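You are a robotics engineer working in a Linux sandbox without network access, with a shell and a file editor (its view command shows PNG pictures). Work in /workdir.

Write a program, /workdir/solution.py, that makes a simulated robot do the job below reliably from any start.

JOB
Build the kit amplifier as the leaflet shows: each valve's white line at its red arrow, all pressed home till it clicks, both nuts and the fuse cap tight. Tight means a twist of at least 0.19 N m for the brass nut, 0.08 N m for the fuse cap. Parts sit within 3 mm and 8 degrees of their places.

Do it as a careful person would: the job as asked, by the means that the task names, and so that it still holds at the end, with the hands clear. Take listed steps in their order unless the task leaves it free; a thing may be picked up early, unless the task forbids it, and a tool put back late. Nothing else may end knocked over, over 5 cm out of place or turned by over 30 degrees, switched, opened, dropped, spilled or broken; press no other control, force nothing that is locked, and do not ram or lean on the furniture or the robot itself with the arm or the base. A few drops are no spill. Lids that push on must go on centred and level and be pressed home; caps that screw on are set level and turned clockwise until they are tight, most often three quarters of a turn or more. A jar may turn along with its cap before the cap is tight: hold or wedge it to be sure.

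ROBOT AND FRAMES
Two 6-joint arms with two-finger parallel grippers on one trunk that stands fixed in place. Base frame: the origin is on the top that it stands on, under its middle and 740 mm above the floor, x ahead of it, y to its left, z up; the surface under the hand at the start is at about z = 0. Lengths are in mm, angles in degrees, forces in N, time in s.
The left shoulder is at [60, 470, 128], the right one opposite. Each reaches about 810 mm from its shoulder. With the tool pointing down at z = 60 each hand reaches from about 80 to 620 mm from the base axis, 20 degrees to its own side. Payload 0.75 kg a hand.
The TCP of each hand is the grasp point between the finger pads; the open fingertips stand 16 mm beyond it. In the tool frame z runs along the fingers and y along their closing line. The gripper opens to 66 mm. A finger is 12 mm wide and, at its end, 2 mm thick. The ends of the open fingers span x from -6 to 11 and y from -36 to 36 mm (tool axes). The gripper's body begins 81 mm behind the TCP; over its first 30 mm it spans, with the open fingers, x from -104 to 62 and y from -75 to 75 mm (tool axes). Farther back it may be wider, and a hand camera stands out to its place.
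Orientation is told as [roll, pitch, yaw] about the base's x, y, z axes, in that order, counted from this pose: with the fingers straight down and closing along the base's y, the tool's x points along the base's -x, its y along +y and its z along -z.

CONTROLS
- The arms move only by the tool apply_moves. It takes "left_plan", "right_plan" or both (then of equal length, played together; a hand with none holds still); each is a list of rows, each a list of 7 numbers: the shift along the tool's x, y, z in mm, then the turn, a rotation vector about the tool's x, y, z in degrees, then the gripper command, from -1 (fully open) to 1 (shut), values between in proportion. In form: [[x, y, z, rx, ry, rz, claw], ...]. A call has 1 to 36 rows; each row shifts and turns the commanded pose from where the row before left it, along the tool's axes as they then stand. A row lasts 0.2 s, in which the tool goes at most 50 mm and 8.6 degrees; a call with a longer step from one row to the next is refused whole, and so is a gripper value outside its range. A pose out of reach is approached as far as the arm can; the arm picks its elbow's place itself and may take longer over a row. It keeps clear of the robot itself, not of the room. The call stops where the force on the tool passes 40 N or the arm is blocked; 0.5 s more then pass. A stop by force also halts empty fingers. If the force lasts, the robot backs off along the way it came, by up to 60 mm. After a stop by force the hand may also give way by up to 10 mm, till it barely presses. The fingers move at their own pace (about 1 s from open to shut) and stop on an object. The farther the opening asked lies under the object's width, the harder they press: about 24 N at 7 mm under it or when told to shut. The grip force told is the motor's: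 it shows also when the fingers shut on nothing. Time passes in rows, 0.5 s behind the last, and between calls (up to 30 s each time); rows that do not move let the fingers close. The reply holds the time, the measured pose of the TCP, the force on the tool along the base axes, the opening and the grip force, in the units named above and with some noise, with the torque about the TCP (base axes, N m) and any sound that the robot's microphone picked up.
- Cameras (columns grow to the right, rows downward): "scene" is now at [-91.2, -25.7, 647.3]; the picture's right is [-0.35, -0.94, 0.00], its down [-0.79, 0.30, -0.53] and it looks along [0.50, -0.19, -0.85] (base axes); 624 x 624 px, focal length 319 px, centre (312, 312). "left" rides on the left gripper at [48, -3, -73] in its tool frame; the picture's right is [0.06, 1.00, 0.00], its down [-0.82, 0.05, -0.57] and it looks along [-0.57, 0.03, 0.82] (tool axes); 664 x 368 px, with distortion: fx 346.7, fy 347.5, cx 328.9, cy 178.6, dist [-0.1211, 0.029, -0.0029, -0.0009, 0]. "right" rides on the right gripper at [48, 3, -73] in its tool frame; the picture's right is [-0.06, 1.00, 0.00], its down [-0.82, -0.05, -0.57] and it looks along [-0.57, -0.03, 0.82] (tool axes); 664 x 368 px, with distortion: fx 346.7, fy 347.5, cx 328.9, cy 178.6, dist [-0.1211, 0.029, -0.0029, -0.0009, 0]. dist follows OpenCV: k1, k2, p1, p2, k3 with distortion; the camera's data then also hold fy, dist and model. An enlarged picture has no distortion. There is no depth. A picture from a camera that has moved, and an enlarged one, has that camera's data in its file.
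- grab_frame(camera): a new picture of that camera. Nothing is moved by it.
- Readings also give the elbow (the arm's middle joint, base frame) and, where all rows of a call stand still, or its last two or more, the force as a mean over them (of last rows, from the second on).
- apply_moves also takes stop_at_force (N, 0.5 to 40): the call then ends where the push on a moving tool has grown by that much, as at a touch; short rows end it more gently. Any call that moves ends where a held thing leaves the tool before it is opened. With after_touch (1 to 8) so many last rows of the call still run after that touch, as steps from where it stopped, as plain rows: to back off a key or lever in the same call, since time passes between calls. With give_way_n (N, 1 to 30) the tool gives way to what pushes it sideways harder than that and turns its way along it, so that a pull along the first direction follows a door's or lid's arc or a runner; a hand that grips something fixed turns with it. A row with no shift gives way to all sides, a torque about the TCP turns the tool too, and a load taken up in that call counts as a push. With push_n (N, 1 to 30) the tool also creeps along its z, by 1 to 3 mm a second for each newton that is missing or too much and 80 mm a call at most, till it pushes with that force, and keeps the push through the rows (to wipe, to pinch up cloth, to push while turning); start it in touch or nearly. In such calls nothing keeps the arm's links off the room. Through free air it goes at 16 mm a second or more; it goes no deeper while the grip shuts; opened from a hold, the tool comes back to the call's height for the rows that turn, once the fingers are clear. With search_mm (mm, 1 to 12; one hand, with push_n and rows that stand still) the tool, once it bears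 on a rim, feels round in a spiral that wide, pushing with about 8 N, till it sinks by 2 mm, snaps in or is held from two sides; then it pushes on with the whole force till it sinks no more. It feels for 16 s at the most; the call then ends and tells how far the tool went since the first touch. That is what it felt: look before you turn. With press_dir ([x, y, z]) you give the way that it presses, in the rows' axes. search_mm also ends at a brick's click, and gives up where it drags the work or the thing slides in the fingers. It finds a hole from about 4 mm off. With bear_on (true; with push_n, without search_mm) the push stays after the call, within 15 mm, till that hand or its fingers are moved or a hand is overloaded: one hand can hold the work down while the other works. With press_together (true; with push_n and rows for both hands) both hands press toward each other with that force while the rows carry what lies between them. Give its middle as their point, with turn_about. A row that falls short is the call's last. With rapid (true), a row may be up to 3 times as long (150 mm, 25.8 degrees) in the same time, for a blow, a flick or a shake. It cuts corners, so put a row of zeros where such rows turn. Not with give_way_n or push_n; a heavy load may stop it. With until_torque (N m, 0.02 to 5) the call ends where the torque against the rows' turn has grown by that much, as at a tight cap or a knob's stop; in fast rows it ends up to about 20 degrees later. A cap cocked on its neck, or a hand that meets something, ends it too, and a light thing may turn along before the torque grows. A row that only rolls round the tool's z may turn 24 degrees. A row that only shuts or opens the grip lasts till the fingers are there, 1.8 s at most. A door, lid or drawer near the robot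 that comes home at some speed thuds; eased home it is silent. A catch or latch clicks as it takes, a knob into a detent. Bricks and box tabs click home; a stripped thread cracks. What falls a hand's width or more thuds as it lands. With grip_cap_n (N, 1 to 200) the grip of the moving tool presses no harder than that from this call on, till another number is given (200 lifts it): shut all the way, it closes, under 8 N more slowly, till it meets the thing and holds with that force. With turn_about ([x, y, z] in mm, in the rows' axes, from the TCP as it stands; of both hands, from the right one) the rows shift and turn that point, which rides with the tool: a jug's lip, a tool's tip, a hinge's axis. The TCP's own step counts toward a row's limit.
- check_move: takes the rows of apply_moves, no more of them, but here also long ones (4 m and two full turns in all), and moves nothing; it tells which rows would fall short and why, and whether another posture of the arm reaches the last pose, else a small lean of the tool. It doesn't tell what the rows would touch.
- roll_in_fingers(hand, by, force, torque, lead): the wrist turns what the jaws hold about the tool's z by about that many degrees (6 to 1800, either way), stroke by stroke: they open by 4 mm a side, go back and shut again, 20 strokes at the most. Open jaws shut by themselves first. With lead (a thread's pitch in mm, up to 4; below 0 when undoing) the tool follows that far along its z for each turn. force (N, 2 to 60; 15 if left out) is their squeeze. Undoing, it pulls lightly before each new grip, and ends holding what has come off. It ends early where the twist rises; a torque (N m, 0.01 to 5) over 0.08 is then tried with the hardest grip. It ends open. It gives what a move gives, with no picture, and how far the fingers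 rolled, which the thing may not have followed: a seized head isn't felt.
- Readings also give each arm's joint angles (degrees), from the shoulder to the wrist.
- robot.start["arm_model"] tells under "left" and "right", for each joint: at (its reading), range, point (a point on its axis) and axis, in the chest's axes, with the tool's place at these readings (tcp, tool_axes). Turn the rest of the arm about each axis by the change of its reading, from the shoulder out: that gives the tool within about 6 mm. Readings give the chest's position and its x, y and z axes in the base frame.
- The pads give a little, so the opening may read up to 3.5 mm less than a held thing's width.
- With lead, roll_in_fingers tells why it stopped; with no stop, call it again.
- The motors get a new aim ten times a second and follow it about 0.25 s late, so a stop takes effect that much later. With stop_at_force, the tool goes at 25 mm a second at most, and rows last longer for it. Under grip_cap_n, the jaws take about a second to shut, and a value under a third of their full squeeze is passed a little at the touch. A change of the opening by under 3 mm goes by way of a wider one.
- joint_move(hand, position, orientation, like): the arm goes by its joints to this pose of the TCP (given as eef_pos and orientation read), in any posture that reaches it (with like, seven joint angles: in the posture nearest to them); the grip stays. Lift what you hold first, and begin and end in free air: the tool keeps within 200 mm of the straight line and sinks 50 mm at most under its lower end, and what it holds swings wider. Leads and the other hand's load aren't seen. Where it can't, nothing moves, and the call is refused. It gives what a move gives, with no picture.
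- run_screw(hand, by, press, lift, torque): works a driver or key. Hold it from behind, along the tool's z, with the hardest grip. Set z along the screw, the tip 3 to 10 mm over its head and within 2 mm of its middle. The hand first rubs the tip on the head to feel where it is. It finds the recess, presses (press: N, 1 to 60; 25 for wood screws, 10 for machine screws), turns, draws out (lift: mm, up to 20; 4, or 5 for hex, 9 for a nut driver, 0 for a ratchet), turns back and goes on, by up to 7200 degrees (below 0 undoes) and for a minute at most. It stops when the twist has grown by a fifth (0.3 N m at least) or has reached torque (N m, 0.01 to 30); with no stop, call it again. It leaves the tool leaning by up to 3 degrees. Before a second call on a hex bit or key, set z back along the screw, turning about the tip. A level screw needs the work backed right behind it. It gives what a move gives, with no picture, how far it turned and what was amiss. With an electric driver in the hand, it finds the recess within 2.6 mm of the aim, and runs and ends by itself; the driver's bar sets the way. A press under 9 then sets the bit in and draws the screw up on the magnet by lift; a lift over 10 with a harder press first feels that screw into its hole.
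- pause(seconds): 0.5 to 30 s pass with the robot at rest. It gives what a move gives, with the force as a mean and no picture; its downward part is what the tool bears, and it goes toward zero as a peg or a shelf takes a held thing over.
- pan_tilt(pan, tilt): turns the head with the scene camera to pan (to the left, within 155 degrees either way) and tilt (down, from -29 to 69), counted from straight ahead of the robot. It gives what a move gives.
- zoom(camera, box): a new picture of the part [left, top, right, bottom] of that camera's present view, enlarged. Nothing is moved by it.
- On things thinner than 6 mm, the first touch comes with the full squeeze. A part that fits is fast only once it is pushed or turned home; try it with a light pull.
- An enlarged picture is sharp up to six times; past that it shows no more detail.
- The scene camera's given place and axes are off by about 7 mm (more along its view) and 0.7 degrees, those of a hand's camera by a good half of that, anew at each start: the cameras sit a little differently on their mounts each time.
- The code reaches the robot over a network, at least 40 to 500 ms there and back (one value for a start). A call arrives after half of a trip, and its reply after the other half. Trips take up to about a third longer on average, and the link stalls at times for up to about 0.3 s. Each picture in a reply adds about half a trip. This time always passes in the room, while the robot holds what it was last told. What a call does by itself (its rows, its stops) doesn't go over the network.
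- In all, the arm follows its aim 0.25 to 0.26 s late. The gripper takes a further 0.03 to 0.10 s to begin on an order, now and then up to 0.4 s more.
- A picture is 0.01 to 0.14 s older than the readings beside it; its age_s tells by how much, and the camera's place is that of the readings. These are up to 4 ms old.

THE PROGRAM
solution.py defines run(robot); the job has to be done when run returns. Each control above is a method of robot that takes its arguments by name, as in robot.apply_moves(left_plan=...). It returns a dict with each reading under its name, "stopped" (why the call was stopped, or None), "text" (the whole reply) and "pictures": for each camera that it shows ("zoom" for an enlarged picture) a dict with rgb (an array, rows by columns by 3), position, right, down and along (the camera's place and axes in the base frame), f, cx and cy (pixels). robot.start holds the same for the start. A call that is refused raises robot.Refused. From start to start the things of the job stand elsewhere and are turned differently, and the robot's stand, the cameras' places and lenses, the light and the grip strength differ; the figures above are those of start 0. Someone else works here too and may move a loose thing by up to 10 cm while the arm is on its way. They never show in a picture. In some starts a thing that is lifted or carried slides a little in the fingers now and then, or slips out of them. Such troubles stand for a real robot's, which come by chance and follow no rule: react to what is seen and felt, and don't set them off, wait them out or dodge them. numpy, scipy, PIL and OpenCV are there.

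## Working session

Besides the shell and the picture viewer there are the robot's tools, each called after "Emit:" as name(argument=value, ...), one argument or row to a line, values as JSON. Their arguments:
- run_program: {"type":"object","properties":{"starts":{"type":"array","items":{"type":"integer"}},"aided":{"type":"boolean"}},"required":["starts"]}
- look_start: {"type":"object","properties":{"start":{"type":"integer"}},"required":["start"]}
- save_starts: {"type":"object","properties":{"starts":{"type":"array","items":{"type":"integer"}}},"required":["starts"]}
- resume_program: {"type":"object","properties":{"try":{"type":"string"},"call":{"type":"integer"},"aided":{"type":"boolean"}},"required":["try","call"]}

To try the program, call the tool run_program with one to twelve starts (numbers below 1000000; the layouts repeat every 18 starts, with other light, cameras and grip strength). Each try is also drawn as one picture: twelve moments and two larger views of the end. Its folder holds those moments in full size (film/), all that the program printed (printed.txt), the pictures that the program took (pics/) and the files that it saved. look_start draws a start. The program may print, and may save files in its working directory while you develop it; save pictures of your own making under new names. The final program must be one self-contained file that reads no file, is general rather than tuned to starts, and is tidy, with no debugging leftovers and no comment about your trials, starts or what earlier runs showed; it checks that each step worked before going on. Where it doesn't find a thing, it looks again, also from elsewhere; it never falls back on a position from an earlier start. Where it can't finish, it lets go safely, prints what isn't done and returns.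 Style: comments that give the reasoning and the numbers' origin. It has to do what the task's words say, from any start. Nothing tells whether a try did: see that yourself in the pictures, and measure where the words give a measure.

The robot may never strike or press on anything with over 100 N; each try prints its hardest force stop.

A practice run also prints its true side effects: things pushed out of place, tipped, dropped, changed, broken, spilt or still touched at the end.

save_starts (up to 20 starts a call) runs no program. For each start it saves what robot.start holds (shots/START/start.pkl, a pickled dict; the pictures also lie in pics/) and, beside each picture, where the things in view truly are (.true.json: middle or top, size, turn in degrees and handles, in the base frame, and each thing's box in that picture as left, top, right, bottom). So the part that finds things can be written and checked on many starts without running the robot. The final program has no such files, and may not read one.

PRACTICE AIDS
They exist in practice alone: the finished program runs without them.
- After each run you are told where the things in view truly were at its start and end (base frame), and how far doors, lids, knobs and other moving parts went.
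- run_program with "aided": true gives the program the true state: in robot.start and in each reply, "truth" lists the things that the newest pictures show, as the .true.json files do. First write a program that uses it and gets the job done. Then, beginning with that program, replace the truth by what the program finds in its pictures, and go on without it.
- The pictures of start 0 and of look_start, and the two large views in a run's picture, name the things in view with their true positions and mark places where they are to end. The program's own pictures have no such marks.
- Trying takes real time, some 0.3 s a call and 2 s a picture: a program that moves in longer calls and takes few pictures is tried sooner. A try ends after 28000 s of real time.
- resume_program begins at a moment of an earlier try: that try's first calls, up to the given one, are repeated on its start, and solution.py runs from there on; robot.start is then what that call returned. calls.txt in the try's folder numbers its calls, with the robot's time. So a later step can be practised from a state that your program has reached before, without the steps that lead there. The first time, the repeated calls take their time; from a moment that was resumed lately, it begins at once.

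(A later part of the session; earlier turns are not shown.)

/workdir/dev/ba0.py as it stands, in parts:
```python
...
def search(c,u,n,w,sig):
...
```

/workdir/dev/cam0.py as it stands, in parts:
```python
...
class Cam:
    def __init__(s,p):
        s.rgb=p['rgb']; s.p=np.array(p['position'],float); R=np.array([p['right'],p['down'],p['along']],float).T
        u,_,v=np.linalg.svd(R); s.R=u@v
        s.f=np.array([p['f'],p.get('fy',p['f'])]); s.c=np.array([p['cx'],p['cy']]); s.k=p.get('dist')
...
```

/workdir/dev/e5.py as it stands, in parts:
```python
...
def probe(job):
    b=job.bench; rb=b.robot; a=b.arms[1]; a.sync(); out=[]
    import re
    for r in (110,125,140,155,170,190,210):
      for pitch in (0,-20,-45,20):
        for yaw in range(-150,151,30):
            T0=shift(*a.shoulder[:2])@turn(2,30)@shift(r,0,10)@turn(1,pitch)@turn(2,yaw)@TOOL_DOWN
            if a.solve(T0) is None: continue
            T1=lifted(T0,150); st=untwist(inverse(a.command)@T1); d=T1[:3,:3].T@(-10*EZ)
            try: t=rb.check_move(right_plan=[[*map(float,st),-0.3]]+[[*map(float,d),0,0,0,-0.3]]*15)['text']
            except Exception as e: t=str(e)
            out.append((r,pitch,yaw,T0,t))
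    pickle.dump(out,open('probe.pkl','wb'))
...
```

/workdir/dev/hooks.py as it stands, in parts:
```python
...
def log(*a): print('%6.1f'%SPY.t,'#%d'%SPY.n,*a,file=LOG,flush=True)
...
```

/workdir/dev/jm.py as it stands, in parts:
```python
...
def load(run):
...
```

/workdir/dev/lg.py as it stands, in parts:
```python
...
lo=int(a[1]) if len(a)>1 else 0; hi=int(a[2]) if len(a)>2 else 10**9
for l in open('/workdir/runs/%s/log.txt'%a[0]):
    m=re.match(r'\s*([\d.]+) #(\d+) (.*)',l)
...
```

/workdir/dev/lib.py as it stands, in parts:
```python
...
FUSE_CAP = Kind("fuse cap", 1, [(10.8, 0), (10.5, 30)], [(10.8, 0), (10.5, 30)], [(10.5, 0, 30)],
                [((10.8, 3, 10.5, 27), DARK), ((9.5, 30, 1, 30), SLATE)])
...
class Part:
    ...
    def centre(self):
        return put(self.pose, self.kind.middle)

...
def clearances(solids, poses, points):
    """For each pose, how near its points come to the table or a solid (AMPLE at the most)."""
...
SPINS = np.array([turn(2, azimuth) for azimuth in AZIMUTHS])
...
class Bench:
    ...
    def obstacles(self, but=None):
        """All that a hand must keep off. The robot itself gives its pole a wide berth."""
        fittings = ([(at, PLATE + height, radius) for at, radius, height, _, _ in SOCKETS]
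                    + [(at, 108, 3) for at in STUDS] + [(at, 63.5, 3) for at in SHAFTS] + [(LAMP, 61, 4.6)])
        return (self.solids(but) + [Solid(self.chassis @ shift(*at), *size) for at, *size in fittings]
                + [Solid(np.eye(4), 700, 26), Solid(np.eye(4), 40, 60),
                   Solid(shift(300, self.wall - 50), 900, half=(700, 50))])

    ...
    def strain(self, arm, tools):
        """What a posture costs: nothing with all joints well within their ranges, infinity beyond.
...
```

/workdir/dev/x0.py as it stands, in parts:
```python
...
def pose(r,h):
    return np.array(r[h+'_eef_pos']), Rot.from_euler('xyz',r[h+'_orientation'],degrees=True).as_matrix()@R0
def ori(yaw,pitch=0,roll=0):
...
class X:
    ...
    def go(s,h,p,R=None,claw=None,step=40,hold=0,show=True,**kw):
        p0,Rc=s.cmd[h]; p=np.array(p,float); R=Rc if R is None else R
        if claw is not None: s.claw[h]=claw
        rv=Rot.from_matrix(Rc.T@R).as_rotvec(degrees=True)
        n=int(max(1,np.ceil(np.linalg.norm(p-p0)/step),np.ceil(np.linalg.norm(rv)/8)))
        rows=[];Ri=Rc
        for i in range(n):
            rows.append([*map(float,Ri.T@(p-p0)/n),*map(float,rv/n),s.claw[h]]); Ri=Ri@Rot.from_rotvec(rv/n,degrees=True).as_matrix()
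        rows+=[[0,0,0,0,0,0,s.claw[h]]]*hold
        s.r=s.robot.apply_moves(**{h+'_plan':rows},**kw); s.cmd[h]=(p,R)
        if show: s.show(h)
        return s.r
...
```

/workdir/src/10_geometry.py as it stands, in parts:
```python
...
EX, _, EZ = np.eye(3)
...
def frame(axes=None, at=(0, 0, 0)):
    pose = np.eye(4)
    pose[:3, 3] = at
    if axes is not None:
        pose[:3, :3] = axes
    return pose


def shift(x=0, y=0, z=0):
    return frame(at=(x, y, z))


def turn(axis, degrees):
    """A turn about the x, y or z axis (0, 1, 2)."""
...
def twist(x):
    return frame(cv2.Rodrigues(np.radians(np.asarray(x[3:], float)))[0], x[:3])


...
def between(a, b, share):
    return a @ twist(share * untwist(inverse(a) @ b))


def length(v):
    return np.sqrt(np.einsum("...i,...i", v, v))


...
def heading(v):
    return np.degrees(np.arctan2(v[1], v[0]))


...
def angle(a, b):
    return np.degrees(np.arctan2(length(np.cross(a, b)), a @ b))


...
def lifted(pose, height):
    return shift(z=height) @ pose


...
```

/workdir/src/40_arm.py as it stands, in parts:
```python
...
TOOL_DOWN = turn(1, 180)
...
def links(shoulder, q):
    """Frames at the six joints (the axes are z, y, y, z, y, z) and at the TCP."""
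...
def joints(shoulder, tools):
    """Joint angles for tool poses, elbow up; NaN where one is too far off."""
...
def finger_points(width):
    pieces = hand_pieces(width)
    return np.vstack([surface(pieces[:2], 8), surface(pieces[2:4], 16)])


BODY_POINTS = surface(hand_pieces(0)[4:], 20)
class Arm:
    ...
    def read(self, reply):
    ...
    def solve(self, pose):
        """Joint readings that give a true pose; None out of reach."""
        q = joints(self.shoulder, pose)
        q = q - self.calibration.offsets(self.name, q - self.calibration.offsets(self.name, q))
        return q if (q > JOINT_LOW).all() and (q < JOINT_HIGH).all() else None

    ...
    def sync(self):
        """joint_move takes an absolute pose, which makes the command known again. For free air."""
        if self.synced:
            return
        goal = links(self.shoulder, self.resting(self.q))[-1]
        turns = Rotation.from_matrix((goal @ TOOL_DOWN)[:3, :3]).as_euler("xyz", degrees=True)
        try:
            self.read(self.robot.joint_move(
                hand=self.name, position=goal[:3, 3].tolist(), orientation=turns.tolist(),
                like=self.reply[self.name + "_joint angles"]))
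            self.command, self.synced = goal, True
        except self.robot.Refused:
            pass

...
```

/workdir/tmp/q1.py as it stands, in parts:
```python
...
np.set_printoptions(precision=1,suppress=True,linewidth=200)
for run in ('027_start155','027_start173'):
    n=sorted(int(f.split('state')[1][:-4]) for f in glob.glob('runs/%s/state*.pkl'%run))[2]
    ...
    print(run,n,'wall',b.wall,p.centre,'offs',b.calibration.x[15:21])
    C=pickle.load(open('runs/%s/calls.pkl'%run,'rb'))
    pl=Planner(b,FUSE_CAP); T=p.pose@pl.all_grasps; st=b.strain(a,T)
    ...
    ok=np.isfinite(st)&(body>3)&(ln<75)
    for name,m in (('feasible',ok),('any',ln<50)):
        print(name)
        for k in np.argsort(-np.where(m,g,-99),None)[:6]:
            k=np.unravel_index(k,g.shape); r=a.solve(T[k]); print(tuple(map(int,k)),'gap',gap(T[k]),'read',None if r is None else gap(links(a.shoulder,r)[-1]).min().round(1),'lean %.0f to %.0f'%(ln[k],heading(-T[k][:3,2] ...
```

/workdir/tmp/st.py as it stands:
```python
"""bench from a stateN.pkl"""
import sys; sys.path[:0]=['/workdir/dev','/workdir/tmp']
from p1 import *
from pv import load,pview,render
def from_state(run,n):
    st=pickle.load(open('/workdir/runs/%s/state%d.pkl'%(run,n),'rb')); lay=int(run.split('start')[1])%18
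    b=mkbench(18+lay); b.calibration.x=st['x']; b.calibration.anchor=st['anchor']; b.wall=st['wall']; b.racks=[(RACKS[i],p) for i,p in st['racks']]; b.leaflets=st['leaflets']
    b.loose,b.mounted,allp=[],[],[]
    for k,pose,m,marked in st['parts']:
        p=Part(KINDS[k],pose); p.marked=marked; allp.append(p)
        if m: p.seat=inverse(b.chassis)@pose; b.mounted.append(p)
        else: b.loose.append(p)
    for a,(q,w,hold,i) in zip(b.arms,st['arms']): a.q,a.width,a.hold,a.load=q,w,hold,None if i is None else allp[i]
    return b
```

```bash
cd /workdir && cat > tmp/q2.py <<'E'
from st import *
import itertools
np.set_printoptions(precision=1,suppress=True,linewidth=200)
b=from_state('027_start155',164); p=[p for p in b.loose if p.kind is FUSE_CAP and p.centre[1]<0][0]; a=b.arms[1]
print(FUSE_CAP.profile, FUSE_CAP.height)
rows=[(h,d,t,x,y) for h in (7.5,12,17,22) for t in (0,12,-12,25,-25,35,-35,45,-45,60,-60) for d in (12,13.5) for x in (0,) for y in (0,16,-16)]
G=SPINS@np.array([shift(z=h)@turn(1,t)@TOOL_DOWN@shift(x,y,-d) for h,d,t,x,y in rows])[:,None]
T=p.pose@G; st=b.strain(a,T)
base=[a.shoulder*(1,1,0)+(x,y,54) for x in (-18,29) for y in (-19,19)]
hand=np.array([(4,-33,12,1),(4,33,12,1),(1,-42,-44,1),(1,42,-44,1),(-76,0,-117,1)])
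def gap(T): return (length((hand@np.swapaxes(T,-1,-2))[...,:3][...,None,:]-base).min(-1)-(88,88,109,109,92))
g=gap(T).min(-1); ln=np.degrees(np.arccos(np.clip(-T[...,2,2],-1,1)))
body=clearances(b.obstacles(p),T.reshape(-1,4,4),BODY_POINTS).reshape(g.shape)
fing=clearances(b.obstacles(p),lifted(T.reshape(-1,4,4),3),finger_points(66)).reshape(g.shape)
q=joints(a.shoulder,T)
ok=np.isfinite(st)&(body>3)&(ln<75)
for name,m in (('feasible',ok),('<=25',ok&(ln<30)),('45',ok&(abs(ln-45)<1))):
    print(name)
    for k in np.argsort(-np.where(m,g,-99),None)[:14]:
        k=np.unravel_index(k,g.shape); r=a.solve(T[k]); print(rows[k[0]],'gap',gap(T[k]),'read',None if r is None else gap(links(a.shoulder,r)[-1]).min().round(1),'to %.0f'%(heading(-T[k][:3,2])),'strain %.1f body %.0f fing %.0f'%(st[k],body[k],fing[k]),q[k])
E
python3 tmp/q2.py; grep -n "permits\|short" runs/027_start155/log.txt | head -30; grep -n "permits\|short\|PICK\|TROUBLE" runs/027_start173/log.txt | head -30
```

```text
[[10.8  0. ]
 [10.5 30. ]] 30.0
feasible
(7.5, 13.5, -45, 0, 16) gap [11.6 54.5  8.6 55.6 75.1] read 5.7 to -20 strain 0.9 body 10 fing 3 [-38.8   9.9 138.2 -13.6  75.7 169.9]
(12, 13.5, -45, 0, 16) gap [ 9.5 53.1  8.5 55.4 77.9] read 5.6 to -20 strain 0.9 body 10 fing 8 [-38.8   9.  138.1 -13.5  76.7 169.6]
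(7.5, 13.5, 35, 0, 16) gap [ 20.5   8.3  25.3  12.8 134. ] read 2.4 to -40 strain 0.0 body 5 fing 5 [-43.5   1.8 142.5  -2.1  70.7  -2.2]
(7.5, 12, 35, 0, 16) gap [ 20.4   8.1  24.5  11.9 133. ] read 2.3 to -40 strain 0.0 body 6 fing 3 [-43.5   1.9 142.7  -2.1  70.3  -2.2]
(7.5, 12, -45, 0, 16) gap [11.3 54.3  7.7 54.9 73.8] read 4.8 to -20 strain 1.0 body 11 fing 2 [-38.9  10.  138.5 -13.7  75.4 169.9]
(12, 12, -45, 0, 16) gap [ 9.1 52.8  7.5 54.7 76.5] read 4.7 to -20 strain 0.9 body 11 fing 7 [-38.9   9.1 138.4 -13.6  76.4 169.7]
(17, 13.5, -45, 0, 16) gap [ 7.3 51.6  8.5 55.5 81. ] read 5.8 to -20 strain 0.9 body 10 fing 13 [-38.8   8.  138.  -13.5  77.8 169.4]
(17, 12, -45, 0, 16) gap [ 6.9 51.3  7.5 54.7 79.6] read 4.8 to -20 strain 0.9 body 11 fing 12 [-38.9   8.1 138.2 -13.6  77.5 169.4]
(12, 13.5, 35, 0, 16) gap [ 18.8   6.4  25.4  12.9 134.3] read 0.4 to -40 strain 0.0 body 5 fing 9 [-43.5   0.9 142.3  -2.1  71.8  -2.2]
(12, 12, 35, 0, 16) gap [ 18.6   6.1  24.6  12.  133.4] read 0.2 to -40 strain 0.0 body 6 fing 8 [-43.5   1.  142.5  -2.1  71.5  -2.2]
(22, 13.5, -45, 0, 16) gap [ 5.4 50.3  8.7 55.6 84.2] read 6.1 to -20 strain 0.8 body 10 fing 18 [-38.8   7.  137.8 -13.4  78.9 169.1]
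(22, 12, -45, 0, 16) gap [ 5.  50.   7.7 54.9 82.8] read 5.0 to -20 strain 0.8 body 11 fing 17 [-38.9   7.1 138.1 -13.5  78.6 169.1]
(22, 12, -25, 0, 16) gap [10.7 40.4  4.9 37.7 55.1] read -2.0 to -40 strain 1.1 body 3 fing 18 [-52.5  -9.1 146.1  -5.7  67.5 170.8]
(17, 13.5, -60, 0, 16) gap [ 4.8 55.2 10.  62.1 94.3] read 9.6 to -10 strain 1.1 body 6 fing 12 [-30.7  19.5 133.3 -17.9  85.7 170.7]
<=25
(22, 12, -25, 0, 16) gap [10.7 40.4  4.9 37.7 55.1] read -2.0 to -40 strain 1.1 body 3 fing 18 [-52.5  -9.1 146.1  -5.7  67.5 170.8]
(12, 13.5, 25, 0, 16) gap [ 18.5   6.   17.9   4.7 124.9] read -4.4 to -40 strain 0.0 body 15 fing 10 [-44.   -8.  147.5  -1.9  65.5  -2.9]
(7.5, 13.5, 25, 0, 16) gap [ 20.3   8.   17.6   4.3 124. ] read -4.7 to -40 strain 0.0 body 15 fing 5 [-44.   -7.1 147.8  -1.9  64.3  -2.8]
(17, 12, -25, 0, 16) gap [12.6 41.8  4.2 37.2 51.1] read -2.7 to -40 strain 1.1 body 3 fing 13 [-52.5  -8.1 146.5  -5.7  66.2 170.9]
(17, 13.5, 25, 0, 16) gap [ 16.8   4.1  18.5   5.2 125.9] read -3.8 to -40 strain 0.0 body 15 fing 15 [-44.   -9.1 147.1  -1.8  66.9  -2.9]
(17, 12, 25, 0, 16) gap [ 16.8   4.   17.7   4.5 125. ] read -4.6 to -40 strain 0.0 body 15 fing 13 [-44.   -8.9 147.3  -1.9  66.5  -2.9]
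(12, 12, 25, 0, 16) gap [ 18.5   6.   17.3   3.9 124. ] read -5.1 to -40 strain 0.0 body 15 fing 8 [-44.   -7.9 147.7  -1.9  65.1  -2.9]
(22, 13.5, 12, 0, 16) gap [ 12.2  10.    6.3   3.9 117.5] read -6.0 to -50 strain 0.0 body 15 fing 20 [-47.7 -21.8 153.1   0.5  60.7   2. ]
(12, 12, -25, 0, 16) gap [14.6 43.4  3.7 36.8 47.3] read -3.3 to -40 strain 1.1 body 3 fing 8 [-52.5  -7.1 146.8  -5.8  64.8 171.1]
(7.5, 12, 25, 0, 16) gap [ 20.3   8.1  17.    3.7 123.1] read -5.4 to -40 strain 0.0 body 15 fing 4 [-44.   -6.9 148.   -1.9  63.9  -2.8]
(7.5, 12, -25, 0, 16) gap [16.6 44.9  3.4 36.6 43.8] read -3.5 to -40 strain 1.1 body 3 fing 3 [-52.5  -6.1 147.1  -5.9  63.6 171.2]
(22, 12, 12, 0, 16) gap [ 12.4  10.2   5.7   3.3 116.7] read -6.6 to -50 strain 0.0 body 15 fing 19 [-47.7 -21.5 153.3   0.5  60.3   2. ]
(17, 13.5, 12, 0, 16) gap [ 13.8  11.7   5.3   2.9 115.6] read -7.0 to -50 strain 0.0 body 15 fing 16 [-47.7 -20.7 153.6   0.5  59.2   1.9]
(22, 13.5, 25, 0, 16) gap [ 15.3   2.4  19.2   6.  127.1] read -3.8 to -40 strain 0.0 body 15 fing 20 [-44.  -10.  146.7  -1.8  68.3  -3. ]
45
(7.5, 13.5, -45, 0, 16) gap [11.6 54.5  8.6 55.6 75.1] read 5.7 to -20 strain 0.9 body 10 fing 3 [-38.8   9.9 138.2 -13.6  75.7 169.9]
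(12, 13.5, -45, 0, 16) gap [ 9.5 53.1  8.5 55.4 77.9] read 5.6 to -20 strain 0.9 body 10 fing 8 [-38.8   9.  138.1 -13.5  76.7 169.6]
(7.5, 12, -45, 0, 16) gap [11.3 54.3  7.7 54.9 73.8] read 4.8 to -20 strain 1.0 body 11 fing 2 [-38.9  10.  138.5 -13.7  75.4 169.9]
(12, 12, -45, 0, 16) gap [ 9.1 52.8  7.5 54.7 76.5] read 4.7 to -20 strain 0.9 body 11 fing 7 [-38.9   9.1 138.4 -13.6  76.4 169.7]
(17, 13.5, -45, 0, 16) gap [ 7.3 51.6  8.5 55.5 81. ] read 5.8 to -20 strain 0.9 body 10 fing 13 [-38.8   8.  138.  -13.5  77.8 169.4]
(17, 12, -45, 0, 16) gap [ 6.9 51.3  7.5 54.7 79.6] read 4.8 to -20 strain 0.9 body 11 fing 12 [-38.9   8.1 138.2 -13.6  77.5 169.4]
(22, 13.5, -45, 0, 16) gap [ 5.4 50.3  8.7 55.6 84.2] read 6.1 to -20 strain 0.8 body 10 fing 18 [-38.8   7.  137.8 -13.4  78.9 169.1]
(22, 12, -45, 0, 16) gap [ 5.  50.   7.7 54.9 82.8] read 5.0 to -20 strain 0.8 body 11 fing 17 [-38.9   7.1 138.1 -13.5  78.6 169.1]
(7.5, 13.5, 45, 0, -16) gap [ 49.8   4.7  54.5   7.2 138.3] read 4.5 to -20 strain 0.1 body 6 fing 4 [-38.8   9.9 138.2 -13.6  75.7 -10.1]
(7.5, 13.5, -45, 0, 0) gap [ 5.3 42.4  4.7 44.2 68.2] read 0.2 to -20 strain 1.3 body 20 fing 3 [-35.5   9.3 139.2 -11.3  75.7 171.7]
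(7.5, 12, 45, 0, -16) gap [ 49.6   4.4  53.9   6.3 137.3] read 3.6 to -20 strain 0.1 body 5 fing 3 [-38.9  10.  138.5 -13.7  75.4 -10.1]
(7.5, 12, -45, 0, 0) gap [ 5.  42.2  3.7 43.5 66.8] read -0.7 to -20 strain 1.3 body 20 fing 2 [-35.6   9.4 139.5 -11.3  75.4 171.7]
(12, 13.5, -45, 0, 0) gap [ 3.1 40.8  4.5 44.1 71. ] read 0.2 to -20 strain 1.2 body 20 fing 7 [-35.5   8.4 139.1 -11.2  76.7 171.5]
(12, 13.5, 45, 0, -16) gap [ 48.5   2.7  54.5   7.1 138.1] read 4.5 to -20 strain 0.1 body 10 fing 9 [-38.8   9.  138.1 -13.5  76.7 -10.4]
46: 247.8 #110       [check_move] right hand would fall short: row 10 (row 10: the arm would meet the robot's body; short by 23.0 mm and 0.0 degrees; another posture of the arm reaches the last pose)
47: 247.8 #110     permits False r 133 z 33 lean 25
48: 247.8 #111       [check_move] right hand would fall short: row 10 (row 10: the arm would meet the robot's body; short by 29.0 mm and 0.0 degrees; another posture of the arm reaches the last pose)
49: 247.8 #111     permits False r 133 z 33 lean 25
50: 247.8 #112       [check_move] right hand would fall short: row 10 (row 10: the arm would meet the robot's body; short by 17.0 mm and 0.0 degrees; another posture of the arm reaches the last pose)
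51: 247.8 #112     permits False r 134 z 22 lean 45
52: 247.8 #113       [check_move] right hand would fall short: row 10 (row 10: the arm would meet the robot's body; short by 25.0 mm and 0.0 degrees; another posture of the arm reaches the last pose)
53: 247.8 #113     permits False r 133 z 23 lean 25
54: 247.8 #114       [check_move] right hand would fall short: row 10 (row 10: the arm would meet the robot's body; short by 29.0 mm and 0.0 degrees; another posture of the arm reaches the last pose)
55: 247.8 #114     permits False r 133 z 23 lean 25
56: 247.8 #115       [check_move] right hand would fall short: row 9, 10 (row 9: the arm would meet the robot's body; short by 18.0 mm and 0.0 degrees; another posture of the arm reaches the last pose)
57: 247.8 #115     permits False r 132 z 35 lean 12
58: 247.8 #116       [check_move] right hand would fall short: row 10 (row 10: the arm would meet the robot's body; short by 29.0 mm and 0.0 degrees; another posture of the arm reaches the last pose)
59: 247.8 #116     permits False r 130 z 31 lean 25
60: 247.8 #117       [check_move] right hand would fall short: row 10 (row 10: the arm would meet the robot's body; short by 20.0 mm and 0.0 degrees; another posture of the arm reaches the last pose)
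61: 247.8 #117     permits False r 134 z 28 lean 45
62: 247.8 #118       [check_move] right hand would fall short: row 10 (row 10: the arm would meet the robot's body; short by 33.0 mm and 1.0 degrees; another posture of the arm reaches the last pose)
63: 247.8 #118     permits False r 128 z 36 lean 12
64: 247.8 #119       [check_move] right hand would fall short: row 10 (row 10: the arm would meet the robot's body; short by 30.0 mm and 0.0 degrees; another posture of the arm reaches the last pose)
65: 247.8 #119     permits False r 131 z 35 lean 25
66: 247.8 #120       [check_move] right hand would fall short: row 9, 10 (row 9: the arm would meet the robot's body; short by 9.0 mm and 0.0 degrees; another posture of the arm reaches the last pose)
67: 247.8 #120     permits False r 132 z 35 lean 12
68: 247.8 #121       [check_move] right hand would fall short: row 10 (row 10: the arm would meet the robot's body; short by 35.0 mm and 1.0 degrees; another posture of the arm reaches the last pose)
69: 247.8 #121     permits False r 128 z 26 lean 25
70: 247.8 #122       [check_move] right hand would fall short: row 10 (row 10: the arm would meet the robot's body; short by 27.0 mm and 0.0 degrees; another posture of the arm reaches the last pose)
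71: 247.8 #122     permits False r 131 z 35 lean 25
72: 247.8 #123       [check_move] right hand would fall short: row 10 (row 10: the arm would meet the robot's body; short by 35.0 mm and 1.0 degrees; another posture of the arm reaches the last pose)
73: 247.8 #123     permits False r 131 z 35 lean 25
74: 247.8 #124       [check_move] right hand would fall short: row 10 (row 10: the arm would meet the robot's body; short by 35.0 mm and 1.0 degrees; another posture of the arm reaches the last pose)
75: 247.8 #124     permits False r 128 z 32 lean 12
15:  75.6 #39 PICK fuse right at [ 310.4 -466.7   20. ] lean 0 tilt 0 open 24.0 score 0.61
38: 222.3 #103 PICK fuse cap left at [348.4 415.4  15. ] lean 0 tilt 12 open 39.0 score 0.51
40: 234.3 #107 TROUBLE the fuse cap is not where it was seen ['locate', 'pick', 'deliver', 'advance', 'noisy']
45: 243.0 #118 PICK fuse cap left at [348.4 415.4  15. ] lean 0 tilt 12 open 39.0 score 0.51
47: 259.1 #121 TROUBLE the fuse cap is not where it was seen ['locate', 'pick', 'deliver', 'advance', 'noisy']
53: 309.7 #137 TROUBLE no clear way ['route', 'travel', 'look_from_above', 'search', 'advance']
54: 309.7 #137 TROUBLE no clear way ['route', 'travel', 'look_from_above', 'search', 'advance']
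55: 334.6 #142       [check_move] right hand would fall short: row 10 (row 10: the arm would meet the robot's body; short by 17.0 mm and 0.0 degrees; another posture of the arm reaches the last pose)
56: 334.6 #142     permits False r 134 z 23 lean 25
57: 334.6 #143       [check_move] right hand would fall short: row 10 (row 10: the arm would meet the robot's body; short by 20.0 mm and 0.0 degrees; another posture of the arm reaches the last pose)
58: 334.6 #143     permits False r 134 z 33 lean 25
59: 334.6 #144       [check_move] right hand would fall short: row 10 (row 10: the arm would meet the robot's body; short by 24.0 mm and 1.0 degrees; another posture of the arm reaches the last pose)
60: 334.6 #144     permits False r 132 z 35 lean 12
61: 334.6 #145       [check_move] right hand would fall short: row 10 (row 10: the arm would meet the robot's body; short by 25.0 mm and 0.0 degrees; another posture of the arm reaches the last pose)
62: 334.6 #145     permits False r 134 z 33 lean 25
63: 334.6 #146       [check_move] right hand would fall short: row 10 (row 10: the arm would meet the robot's body; short by 24.0 mm and 1.0 degrees; another posture of the arm reaches the last pose)
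64: 334.6 #146     permits False r 132 z 25 lean 12
65: 334.6 #147       [check_move] right hand would fall short: row 10 (row 10: the arm would meet the robot's body; short by 30.0 mm and 0.0 degrees; another posture of the arm reaches the last pose)
66: 334.6 #147     permits False r 130 z 31 lean 25
67: 334.6 #148       [check_move] right hand would fall short: row 10 (row 10: the arm would meet the robot's body; short by 32.0 mm and 1.0 degrees; another posture of the arm reaches the last pose)
68: 334.6 #148     permits False r 125 z 36 lean 12
69: 334.6 #149       [check_move] right hand would fall short: row 10 (row 10: the arm would meet the robot's body; short by 29.0 mm and 0.0 degrees; another posture of the arm reaches the last pose)
70: 334.6 #149     permits False r 131 z 35 lean 25
71: 334.6 #150       [check_move] right hand would fall short: row 9, 10 (row 9: the arm would meet the robot's body; short by 12.0 mm and 0.0 degrees; another posture of the arm reaches the last pose)
72: 334.6 #150     permits False r 128 z 36 lean 12
73: 334.6 #151       [check_move] right hand would fall short: row 9, 10 (row 9: the arm would meet the robot's body; short by 7.0 mm and 0.0 degrees; another posture of the arm reaches the last pose)
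74: 334.6 #151     permits False r 128 z 26 lean 25
75: 334.6 #152       [check_move] right hand would fall short: row 10 (row 10: the arm would meet the robot's body; short by 29.0 mm and 0.0 degrees; another posture of the arm reaches the last pose)
76: 334.6 #152     permits False r 134 z 33 lean 25
77: 334.6 #153       [check_move] right hand would fall short: row 10 (row 10: the arm would meet the robot's body; short by 11.0 mm and 0.0 degrees; another posture of the arm reaches the last pose)
```

```bash
cd /workdir && sed -n 1,150p src/40_arm.py
```

```text
# ---------------------------------------------------------------------------------------------
# The arms. Links and ranges are those of robot.start["arm_model"]; both arms are counted with
# the right arm's signs, and the joint that has no range is left out.
# ---------------------------------------------------------------------------------------------

UPPER_ARM, UPPER_ARM_BEND = np.hypot(60, 300), np.degrees(np.arctan2(60, 300))
FOREARM, WRIST_TO_TCP, OPENING = 300.0, 199.7, 66.0
TOOL_DOWN = turn(1, 180)
# Kept a few degrees inside the true ranges, and clear of the straight elbow and wrist.
JOINT_LOW = np.array([-165, -95, 24, -150, 12, -170])
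JOINT_HIGH = np.array([165, 66, 168, 150, 123, 170])


def links(shoulder, q):
    """Frames at the six joints (the axes are z, y, y, z, y, z) and at the TCP."""
    waist = shift(*shoulder) @ turn(2, q[0])
    upper = waist @ turn(1, q[1])
    elbow = upper @ shift(60, 0, 300) @ turn(1, q[2])
    forearm = elbow @ turn(2, q[3])
    wrist = forearm @ shift(z=FOREARM) @ turn(1, q[4])
    hand = wrist @ turn(2, q[5])
    return waist, upper, elbow, forearm, wrist, hand, hand @ shift(z=WRIST_TO_TCP)


def joints(shoulder, tools):
    """Joint angles for tool poses, elbow up; NaN where one is too far off."""
    wrist = tools[..., :3, 3] - WRIST_TO_TCP * tools[..., :3, 2] - shoulder
    cosine = (length(wrist) ** 2 - UPPER_ARM ** 2 - FOREARM ** 2) / (2 * UPPER_ARM * FOREARM)
    bend = np.arccos(np.where(abs(cosine) < 1, cosine, np.nan))
    waist = np.arctan2(wrist[..., 1], wrist[..., 0])
    upper = (np.arctan2(length(wrist[..., :2]), wrist[..., 2])
             - np.arctan2(FOREARM * np.sin(bend), UPPER_ARM + FOREARM * np.cos(bend)))
    # The rows of the tool's axes, turned back by the waist and by the forearm's pitch.
    x, y, z = np.moveaxis(tools[..., :3, :3], -2, 0)
    c, s = np.cos(waist)[..., None], np.sin(waist)[..., None]
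    x, y = c * x + s * y, c * y - s * x
    c, s = np.cos(upper + bend)[..., None], np.sin(upper + bend)[..., None]
    x, z = c * x - s * z, s * x + c * z
    q = [waist, upper, bend, np.arctan2(y[..., 2], x[..., 2]),
         np.arctan2(np.hypot(x[..., 2], y[..., 2]), z[..., 2]), np.arctan2(z[..., 1], -z[..., 0])]
    return np.degrees(np.stack(q, -1)) + (0, -UPPER_ARM_BEND, UPPER_ARM_BEND, 0, 0, 0)


def slack(q):
    """How far each joint hangs from its command, and how far its friction lets it trail.

    Both follow the levers of the links' weights; the factors are fitted to steps in free air.
    """
    a = np.radians([q[1] + UPPER_ARM_BEND, q[1] + q[2], q[3], q[4]])
    (upper, fore, roll, pitch), c = np.sin(a), np.cos(a)
    hand = fore * c[3] + c[1] * pitch * c[2]
    sag = (0, 1.1 * upper + 0.6 * fore + 0.1 * hand, 0.55 * fore + 0.1 * hand,
           -0.55 * fore * pitch * roll, 0.35 * (c[1] * pitch + fore * c[3] * c[2]), 0)
    band = 0.25, max(0.48 * (upper + fore + 0.67 * hand) - 0.05, 0.15), 0.45, 0.15, 0.1, 0.22
    return np.array(sag), np.array(band)


class Calibration:
    """A Kalman filter for all that the readings get wrong.

    For each arm: six joint offsets, its camera's seat (a twist) and the give of its three
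    pitch joints under their own weight. Then the scene camera's seat and the chassis's pose.
    Every picture of the chassis ties them together.
    """

    ARM = {"left": slice(0, 15), "right": slice(15, 30)}
    SEAT = {"left": slice(6, 12), "right": slice(21, 27), "scene": slice(30, 36)}
    CHASSIS = slice(36, 42)

    def __init__(self):
        arm = [1.5, 1.5, 1.5, 2.5, 2.5, 2.5] + [3] * 3 + [0.4] * 3 + [0.4] * 3
        self.x = np.zeros(42)
        self.covariance = np.diag(np.array(arm * 2 + [6, 6, 9] + [0.6] * 3 + [1] * 6) ** 2)
        self.anchor = np.eye(4)
        self.arms = {}

    def free_chassis(self, rough):
        """Forgets where the chassis was; it still stands flat on the table."""
        self.anchor = rough
        self.x[self.CHASSIS] = 0
        self.covariance[self.CHASSIS] = self.covariance[:, self.CHASSIS] = 0
        self.covariance[self.CHASSIS, self.CHASSIS] = np.diag(
            np.array([20, 20, 0.5, 0.03, 0.03, 4]) ** 2)

    def loosen_chassis(self):
        """Allows for the chassis having slid by a millimetre or two."""
        self.covariance[self.CHASSIS, self.CHASSIS] += np.diag([1.5, 1.5, 0, 0, 0, 0.5]) ** 2

    def chassis(self, x=None):
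        return self.anchor @ twist((self.x if x is None else x)[self.CHASSIS])

    def offsets(self, name, q, x=None):
        """True minus read joint angles. The give follows the lever of the links beyond."""
        own = (self.x if x is None else x)[self.ARM[name]]
        upper, fore, hand = np.sin(np.radians(np.cumsum(q[[1, 2, 4]]) + (UPPER_ARM_BEND, 0, 0)))
        return own[:6] + (0, own[12] * (upper + 0.6 * fore + 0.2 * hand),
                          own[13] * (fore + 0.3 * hand), 0, own[14] * hand, 0)

    def camera(self, view, x=None):
        x = self.x if x is None else x
        seat = twist(x[self.SEAT[view.camera]])
        if view.camera == "scene":
            return view.stated @ seat
        arm = self.arms[view.camera]
        q = view.joints + self.offsets(arm.name, view.joints, x)
        return links(arm.shoulder, q)[-1] @ arm.mount @ seat

    def apparent(self, view):
        """How the chassis's apparent pose in a view depends on the state, and its covariance."""
        back = inverse(self.chassis()) @ self.camera(view)
        _, slopes = derivative(
            lambda x: untwist(back @ inverse(self.camera(view, x)) @ self.chassis(x)), self.x)
        # What no constant explains, about the camera: 0.25 mm and 0.05 degrees a picture.
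        _, loose = derivative(lambda x: untwist(back @ twist(x) @ inverse(back)), np.zeros(6))
        noise = loose @ np.diag(np.array([0.25] * 3 + [0.05] * 3) ** 2) @ loose.T
        return slopes, noise, slopes @ self.covariance @ slopes.T + noise

    def learn(self, view, fit, slopes, noise):
        """Takes in a fit that was made with the expectation from apparent() as its prior."""
        expected = slopes @ self.covariance @ slopes.T + noise
        gain = self.covariance @ slopes.T @ np.linalg.inv(expected)
        seen, before = inverse(view.pose) @ fit.pose, self.x
        for _ in range(3):
            miss = untwist(inverse(self.chassis()) @ self.camera(view) @ seen)
            self.x = before + gain @ (miss + slopes @ (self.x - before))
        self.covariance = self.covariance - gain @ (expected - fit.covariance) @ gain.T
        if view.camera != "scene":
            # Load and posture change the offsets a little, so the filter never quite freezes.
            first = self.ARM[view.camera].start
            self.covariance[range(first, first + 6), range(first, first + 6)] += 0.02 ** 2
        view.pose = self.chassis() @ inverse(seen)


def hand_pieces(width):
    """The gripper's convex pieces: two fingers, their two carriages and the body. Each is a pair
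    of rectangles (x, x, y, y, z) in the tool frame."""
    tips, roots, carriages = ([(x0, x1, s * (width / 2 + y0), s * (width / 2 + y1), z) for s in (-1, 1)]
                              for x0, x1, y0, y1, z in
                              ((-6, 7, 0, 2.5, 16.5), (-27, 31, 2, 21, -45), (-23, 23, 3, 24, -75)))
    body = [(-26, 26, -76, 76, -75, -102), (26, 60, -13, 13, -68, -110),
            (-112, 30, -28, 28, -97, -140), (-36, 36, -36, 36, -140, -235)]
    return np.array([*zip(tips, roots), *zip(roots, carriages),
                     *[(box[:5], box[:4] + box[5:]) for box in body]], float)


def corners(piece):
    return piece[:, [[0, 2, 4], [0, 3, 4], [1, 3, 4], [1, 2, 4]]].reshape(-1, 3)
```

View /workdir/runs/027_start155/film.png

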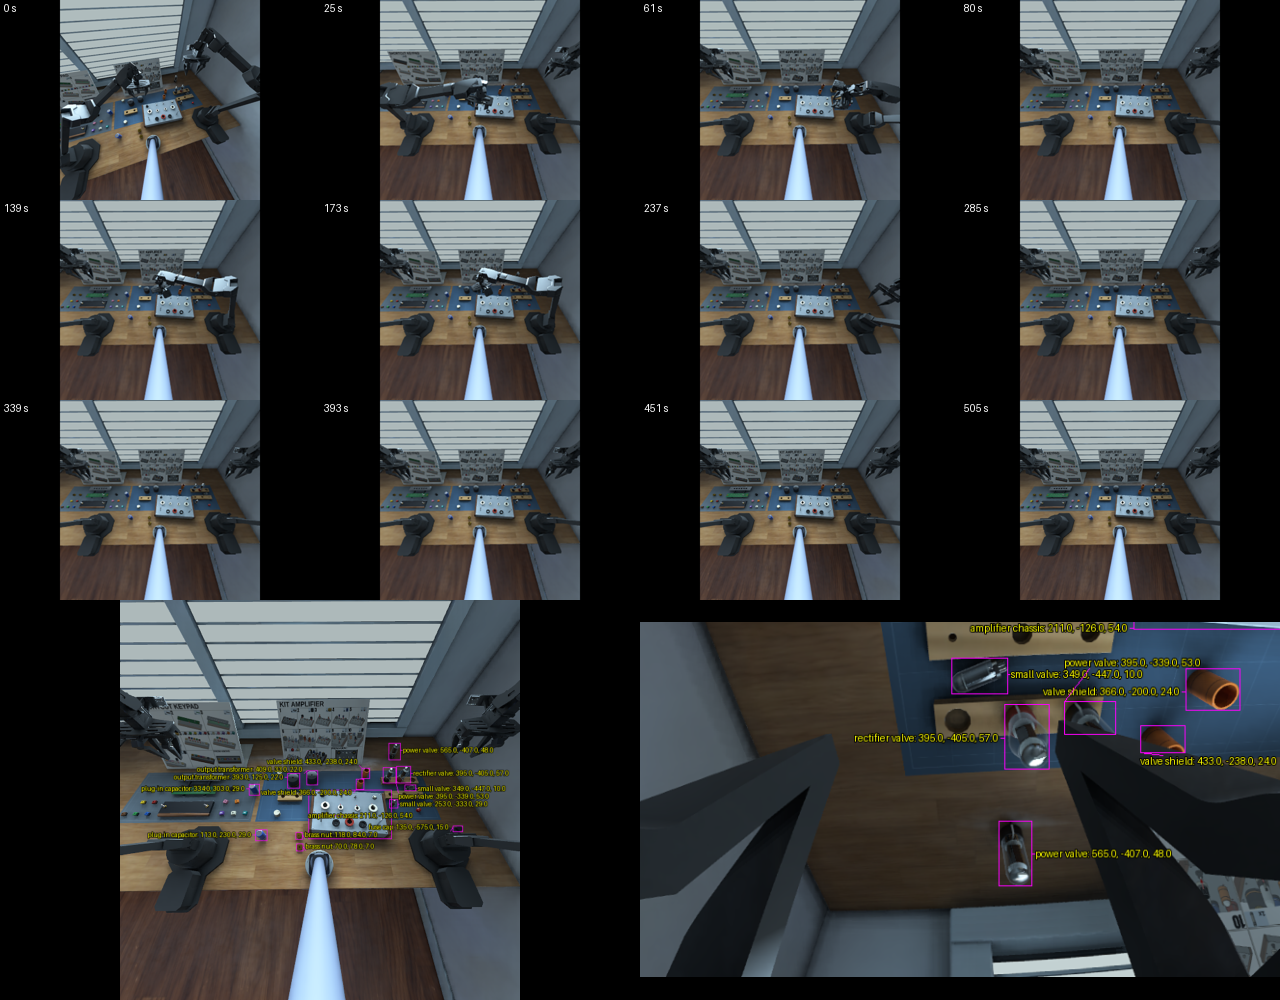

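```bash
cd /workdir && cat > tmp/q3.py <<'E'
from st import *
import re
np.set_printoptions(precision=1,suppress=True,linewidth=200)
sh=np.array([60,-470,128.])
base=[sh*(1,1,0)+(x,y,54) for x in (-18,29) for y in (-19,19)]
hand=np.array([(4,-33,12,1),(4,33,12,1),(1,-42,-44,1),(1,42,-44,1),(-76,0,-117,1)])
def gap(T): return (length((hand@np.swapaxes(T,-1,-2))[...,:3][...,None,:]-base).min(-1)-(88,88,109,109,92))
out=[]
for run in ('027_start155','027_start173'):
    C=pickle.load(open('runs/%s/calls.pkl'%run,'rb')); L=open('runs/%s/log.txt'%run).read().split('\n')
    cmd=None; k=0
    for c in C:
        kw=c['kw']
        if c['name']=='joint_move' and kw['hand']=='right':
            cmd=frame(Rotation.from_euler('xyz',kw['orientation'],degrees=True).as_matrix(),kw['position'])@TOOL_DOWN
        elif c['name']=='apply_moves' and 'right_plan' in kw:
            for r in kw['right_plan']: cmd=cmd@twist(np.array(r[:6]))
        elif c['name']=='check_move' and 'right_plan' in kw:
            P=[cmd]
            for r in kw['right_plan']: P.append(P[-1]@twist(np.array(r[:6])))
            l=[x for x in L if '#%d '%c['n'] in x and 'check_move' in x]
            if not l: continue
            m=re.search(r'\(row (\d+): the arm would meet.*?short by ([\d.]+)',l[0])
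            if not m: continue
            i,s=int(m[1]),float(m[2]); d=length(P[i][:3,3]-P[i-1][:3,3]); Bd=between(P[i-1],P[i],1-s/d)
            k+=1
            if k<30: print(run,c['n'],'row',i,'short',s,'claw %.1f'%kw['right_plan'][0][6],'lean %.0f to %.0f'%(angle(P[i][:3,2],-EZ),heading(-P[i][:3,2])),'at',Bd[:3,3],'bound',gap(Bd),'goal %.1f'%gap(P[10]).min())
E
python3 tmp/q3.py
```

```text
027_start155 110 row 10 short 23.0 claw -1.0 lean 26 to -18 at [ 142.6 -590.5   54.9] bound [ 7.6 50.7  8.4 54.2 79.1] goal -6.4
027_start155 111 row 10 short 29.0 claw -1.0 lean 26 to -18 at [ 144.8 -591.8   60.4] bound [ 47.7   2.9  56.6  11.4 142.2] goal -7.9
027_start155 112 row 10 short 17.0 claw -1.0 lean 45 to -11 at [ 149.4 -590.8   36.4] bound [ 7.8 56.6 11.7 62.8 92.2] goal -0.6
027_start155 113 row 10 short 25.0 claw -1.0 lean 26 to -18 at [ 143.5 -590.7   46.2] bound [ 9.8 52.1  6.5 52.8 72.5] goal -7.9
027_start155 114 row 10 short 29.0 claw -1.0 lean 26 to -18 at [ 145.  -591.6   49.8] bound [ 48.2   3.8  53.8   7.8 138.7] goal -9.6
027_start155 115 row 9 short 18.0 claw -1.0 lean 13 to -17 at [ 135.9 -588.9   87. ] bound [ 41.8   4.2  53.5  16.7 146.3] goal -13.1
027_start155 116 row 10 short 29.0 claw -1.0 lean 25 to -28 at [ 138.4 -591.1   57.5] bound [ 40.8   3.   50.3  12.7 142.5] goal -6.3
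027_start155 117 row 10 short 20.0 claw -1.0 lean 45 to -11 at [ 151.5 -591.4   43.9] bound [ 7.7 56.6 14.7 64.9 98.3] goal -0.3
027_start155 118 row 10 short 33.0 claw -1.0 lean 12 to -28 at [ 131.3 -586.4   67.3] bound [ 31.8   2.2  38.1   8.2 136. ] goal -10.2
027_start155 119 row 10 short 30.0 claw -1.0 lean 26 to -18 at [ 142.4 -590.5   62.7] bound [ 6.8 50.2 11.1 56.2 85.4] goal -9.2
027_start155 120 row 9 short 9.0 claw -1.0 lean 13 to -17 at [ 136.  -588.7   78. ] bound [ 9.7 45.6 12.9 50.4 77.5] goal -11.3
027_start155 121 row 10 short 35.0 claw -1.0 lean 25 to -28 at [ 138.7 -591.2   57.7] bound [ 41.    3.2  50.6  12.9 142.8] goal -9.4
027_start155 122 row 10 short 27.0 claw -1.0 lean 25 to -27 at [ 138.4 -591.1   59.5] bound [ 40.8   2.9  50.9  13.4 143.2] goal -4.7
027_start155 123 row 10 short 35.0 claw -1.0 lean 26 to -18 at [ 144.2 -591.5   67.2] bound [ 47.4   2.3  58.3  13.6 144. ] goal -10.7
027_start155 124 row 10 short 35.0 claw -1.0 lean 12 to -28 at [ 131.4 -586.4   65.3] bound [ 31.7   2.2  37.3   7.3 135. ] goal -11.4
027_start155 125 row 9 short 31.0 claw -1.0 lean 13 to -26 at [ 129.  -584.8  101. ] bound [ 35.5   6.3  52.6  25.2 152.2] goal -13.3
027_start155 126 row 9 short 18.0 claw -1.0 lean 13 to -17 at [ 136.  -588.7   76.5] bound [ 9.5 45.4 12.1 49.8 76.1] goal -13.2
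027_start155 127 row 10 short 33.0 claw -1.0 lean 25 to -27 at [ 137.9 -590.8   66.4] bound [ 40.4   2.3  52.6  15.5 145.1] goal -7.5
027_start155 128 row 10 short 23.0 claw -1.0 lean 45 to -11 at [ 151.1 -591.2   47.5] bound [  6.6  55.8  15.   65.1 100.5] goal -2.6
027_start155 129 row 10 short 32.0 claw -1.0 lean 26 to -18 at [ 142.4 -590.4   60.7] bound [ 6.8 50.2 10.3 55.6 83.7] goal -10.8
027_start155 130 row 10 short 23.0 claw -1.0 lean 45 to -11 at [ 153.5 -592.1   40.6] bound [ 54.7   4.6  65.4  15.2 145.3] goal -3.3
027_start155 131 row 9 short 27.0 claw -1.0 lean 13 to -17 at [ 135.9 -588.9   85.5] bound [ 41.6   3.9  52.8  15.8 145.4] goal -15.0
027_start155 132 row 10 short 20.0 claw -1.0 lean 46 to -11 at [ 151.4 -591.3   51.4] bound [  6.3  55.5  16.2  65.9 103.3] goal -2.1
027_start155 133 row 10 short 19.0 claw -1.0 lean 45 to -11 at [ 150.8 -591.2   32.7] bound [ 54.4   4.2  62.8  11.5 142.2] goal -1.8
027_start155 134 row 9 short 4.0 claw -1.0 lean 26 to -17 at [ 141.5 -590.1   73. ] bound [ 6.  49.7 14.7 58.9 93.5] goal -12.0
027_start155 135 row 9 short 12.0 claw -1.0 lean 26 to -17 at [ 143.6 -591.2   75.7] bound [ 47.5   2.4  60.7  16.9 146.6] goal -12.3
027_start155 136 row 10 short 21.0 claw -1.0 lean 46 to -11 at [ 151.1 -591.2   49.5] bound [  6.3  55.5  15.5  65.3 101.8] goal -2.1
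027_start155 137 row 8 short 10.0 claw -1.0 lean 13 to -26 at [ 130.  -585.8   99.4] bound [ 36.3   6.9  52.7  24.9 152.2] goal -15.4
027_start155 138 row 10 short 26.0 claw -1.0 lean 46 to -1 at [ 158.8 -588.9   43.1] bound [ 7.3 60.9 10.6 67.  97.8] goal -7.9
027_start173 142 row 10 short 17.0 claw -1.0 lean 25 to -27 at [ 136.9 -590.1   37.7] bound [ 42.1   4.6  44.8   5.1 134.8] goal -4.4
027_start173 143 row 10 short 20.0 claw -1.0 lean 25 to -27 at [ 137.8 -591.2   50.8] bound [ 41.4   3.2  48.6   9.8 139.8] goal -3.0
027_start173 144 row 10 short 24.0 claw -1.0 lean 13 to -27 at [ 131.7 -587.4   56.7] bound [ 33.2   3.5  35.4   4.2 131.7] goal -8.1
027_start173 145 row 10 short 25.0 claw -1.0 lean 26 to -17 at [ 142.6 -591.    55.8] bound [ 7.7 51.2  8.7 54.9 80. ] goal -7.5
027_start173 146 row 10 short 24.0 claw -1.0 lean 12 to -28 at [ 131.9 -587.1   46.2] bound [ 33.9   5.   32.    0.4 127. ] goal -9.8
027_start173 147 row 10 short 30.0 claw -1.0 lean 25 to -27 at [ 138.  -591.3   57.4] bound [ 41.2   2.8  50.5  12.2 142.2] goal -7.4
027_start173 148 row 10 short 32.0 claw -1.0 lean 12 to -36 at [ 127.1 -583.3   65.4] bound [ 23.4   2.3  29.8   8.6 133.4] goal -8.3
027_start173 149 row 10 short 29.0 claw -1.0 lean 25 to -27 at [ 138.3 -591.7   60.3] bound [ 41.5   3.1  51.7  13.7 143.6] goal -5.8
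027_start173 150 row 9 short 12.0 claw -1.0 lean 13 to -25 at [ 130.9 -587.1   80.1] bound [ 33.6   3.4  44.2  14.6 142.6] goal -11.2
027_start173 151 row 9 short 7.0 claw -1.0 lean 26 to -26 at [ 138.  -591.3   63.9] bound [ 41.1   2.5  52.4  14.6 144.3] goal -10.5
027_start173 152 row 10 short 29.0 claw -1.0 lean 26 to -17 at [ 144.2 -591.9   59.4] bound [ 47.8   2.4  56.2  10.3 141.1] goal -9.0
027_start173 153 row 10 short 11.0 claw -1.0 lean 45 to -21 at [ 141.2 -591.1   26.1] bound [ 48.8   3.9  57.2  11.6 142.4] goal 0.6
027_start173 154 row 10 short 17.0 claw -1.0 lean 46 to -11 at [ 148.6 -591.    35.8] bound [ 7.5 56.8 10.7 62.5 91.4] goal -1.4
027_start173 155 row 10 short 26.0 claw -1.0 lean 26 to -17 at [ 143.2 -591.    46.2] bound [ 9.6 52.4  6.1 52.9 72.5] goal -8.9
027_start173 156 row 10 short 30.0 claw -1.0 lean 26 to -17 at [ 144.7 -591.8   49.8] bound [ 48.5   3.7  54.    7.4 138.4] goal -10.5
027_start173 157 row 9 short 16.0 claw -1.0 lean 13 to -25 at [ 130.6 -586.8   80.2] bound [ 33.3   3.   43.9  14.2 142.3] goal -12.5
027_start173 158 row 10 short 34.0 claw -1.0 lean 12 to -37 at [ 127.5 -583.4   56.9] bound [ 23.8   3.   26.7   5.3 129.6] goal -10.3
027_start173 159 row 9 short 22.0 claw -1.0 lean 13 to -16 at [ 135.3 -589.1   89.8] bound [ 42.7   4.6  55.1  17.8 147.4] goal -14.1
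027_start173 160 row 9 short 5.0 claw -1.0 lean 26 to -26 at [ 137.9 -591.5   72.4] bound [ 41.6   3.   55.4  18.3 147.5] goal -8.6
027_start173 161 row 10 short 32.0 claw -1.0 lean 26 to -17 at [ 142.5 -591.    63.5] bound [ 7.  50.8 11.4 57.  86.2] goal -10.3
027_start173 162 row 10 short 20.0 claw -1.0 lean 46 to -11 at [ 150.6 -591.6   43.2] bound [ 7.3 56.7 13.8 64.7 97.5] goal -1.2
027_start173 163 row 8 short 4.0 claw -1.0 lean 13 to -24 at [ 128.6 -585.3  102.7] bound [ 36.8   6.8  54.1  26.  153.1] goal -14.4
027_start173 164 row 9 short 11.0 claw -1.0 lean 13 to -16 at [ 135.4 -588.9   78.8] bound [ 9.4 45.8 12.7 50.8 78.2] goal -12.3
027_start173 165 row 10 short 36.0 claw -1.0 lean 26 to -17 at [ 144.  -591.8   67.1] bound [ 47.8   2.3  58.5  13.2 143.7] goal -11.8
027_start173 166 row 10 short 15.0 claw -1.0 lean 45 to -21 at [ 143.7 -592.5   33.9] bound [ 48.9   3.9  59.7  14.9 145.4] goal -1.6
027_start173 167 row 9 short 20.0 claw -1.0 lean 13 to -16 at [ 135.5 -588.9   77.3] bound [ 9.2 45.7 11.9 50.2 76.8] goal -14.2
027_start173 168 row 10 short 18.0 claw -1.0 lean 45 to -21 at [ 145.6 -593.5   41.4] bound [ 49.1   4.1  62.   18.  147.9] goal -3.6
027_start173 169 row 10 short 23.0 claw -1.0 lean 46 to -11 at [ 150.3 -591.5   46.8] bound [ 6.2 55.9 14.  64.8 99.7] goal -3.5
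027_start173 170 row 10 short 33.0 claw -1.0 lean 26 to -17 at [ 142.1 -590.7   60.6] bound [ 6.7 50.6  9.9 55.8 83.7] goal -11.8
```

```bash
cd /workdir && ls dev tmp | head -300 | tr '\n' ' '; grep -l check_move dev/*.py tmp/*.py; cat build.py
```

```text
dev: ba0.py ba1.py ba2.py cam0.py cj.py data.py e1.py e2.py e3.py e4.py e5.py e6.py e7.py e_base.py hooks.py jm.py jm2.py kin0.py kin1.py lg.py lib.py only.py only_drop.py pv.py reg1.py reg2.py show.sh sl.sh t1.py v.py x0.py  tmp: 60_keep.py D.pkl a.png b.png c1.py c2.py c3.py cal1.py caplooks.pkl e1.py e2.py e40.py e41.py e42.py ed.py f1.py f2.py f3.py f4.py furn.pkl fuselooks.pkl g1.py g2.py g3.py g4.py g5.py g6.py guard.pkl h1.py h2.pkl h2.py h3.py h4.py h4_0.pkl h4_1.pkl h5.py holds.pkl j1.py jewel.pkl k.py k1.py k10.py k11.py k12.py k2.py k2b.py k3.py k4.py k5.py k6.py k7.py k8.py k9.py keep.pkl l1.py l2.py lint.py looks.pkl lying.pkl m.py m0.png m1.png m1.py m2.png mem.txt n.py o.py o0.txt o1 o1.txt o2 o2.txt p1.py p2.py p3.py p4.py p5.py pa.txt parts18.pkl parts19.pkl parts20.pkl parts21.pkl parts22.pkl parts23.pkl parts24.pkl parts25.pkl parts26.pkl parts27.pkl parts28.pkl parts29.pkl parts30.pkl parts31.pkl parts32.pkl parts33.pkl parts34.pkl parts35.pkl parts_bak pb.txt prof.py q.py q1.py q2.py q3.py r.py r1.py r2.py r3.py s1.py s2.py src_c11 src_c12 src_c13 src_c14 src_ctx8 src_ctx9 src_r23 st.py sv18.pkl sv19.pkl sv20.pkl sv21.pkl sv22.pkl sv23.pkl sv24.pkl sv25.pkl sv26.pkl sv27.pkl sv28.pkl sv29.pkl sv30.pkl sv31.pkl sv32.pkl sv33.pkl sv34.pkl sv35.pkl tall.pkl v.png v1.png v2.py w1.py w2.py dev/e4.py
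dev/e5.py
dev/e6.py
dev/lg.py
dev/lib.py
tmp/c1.py
tmp/q3.py
import sys,glob
src=''.join(open(f).read() for f in sorted(glob.glob('/workdir/src/*.py')))
extra=''.join('\n\n'+open(f).read() for f in sys.argv[1:])
open('/workdir/solution.py','w').write(src+extra)
open('/workdir/dev/lib.py','w').write(src)
compile(src+extra,'solution.py','exec')
```

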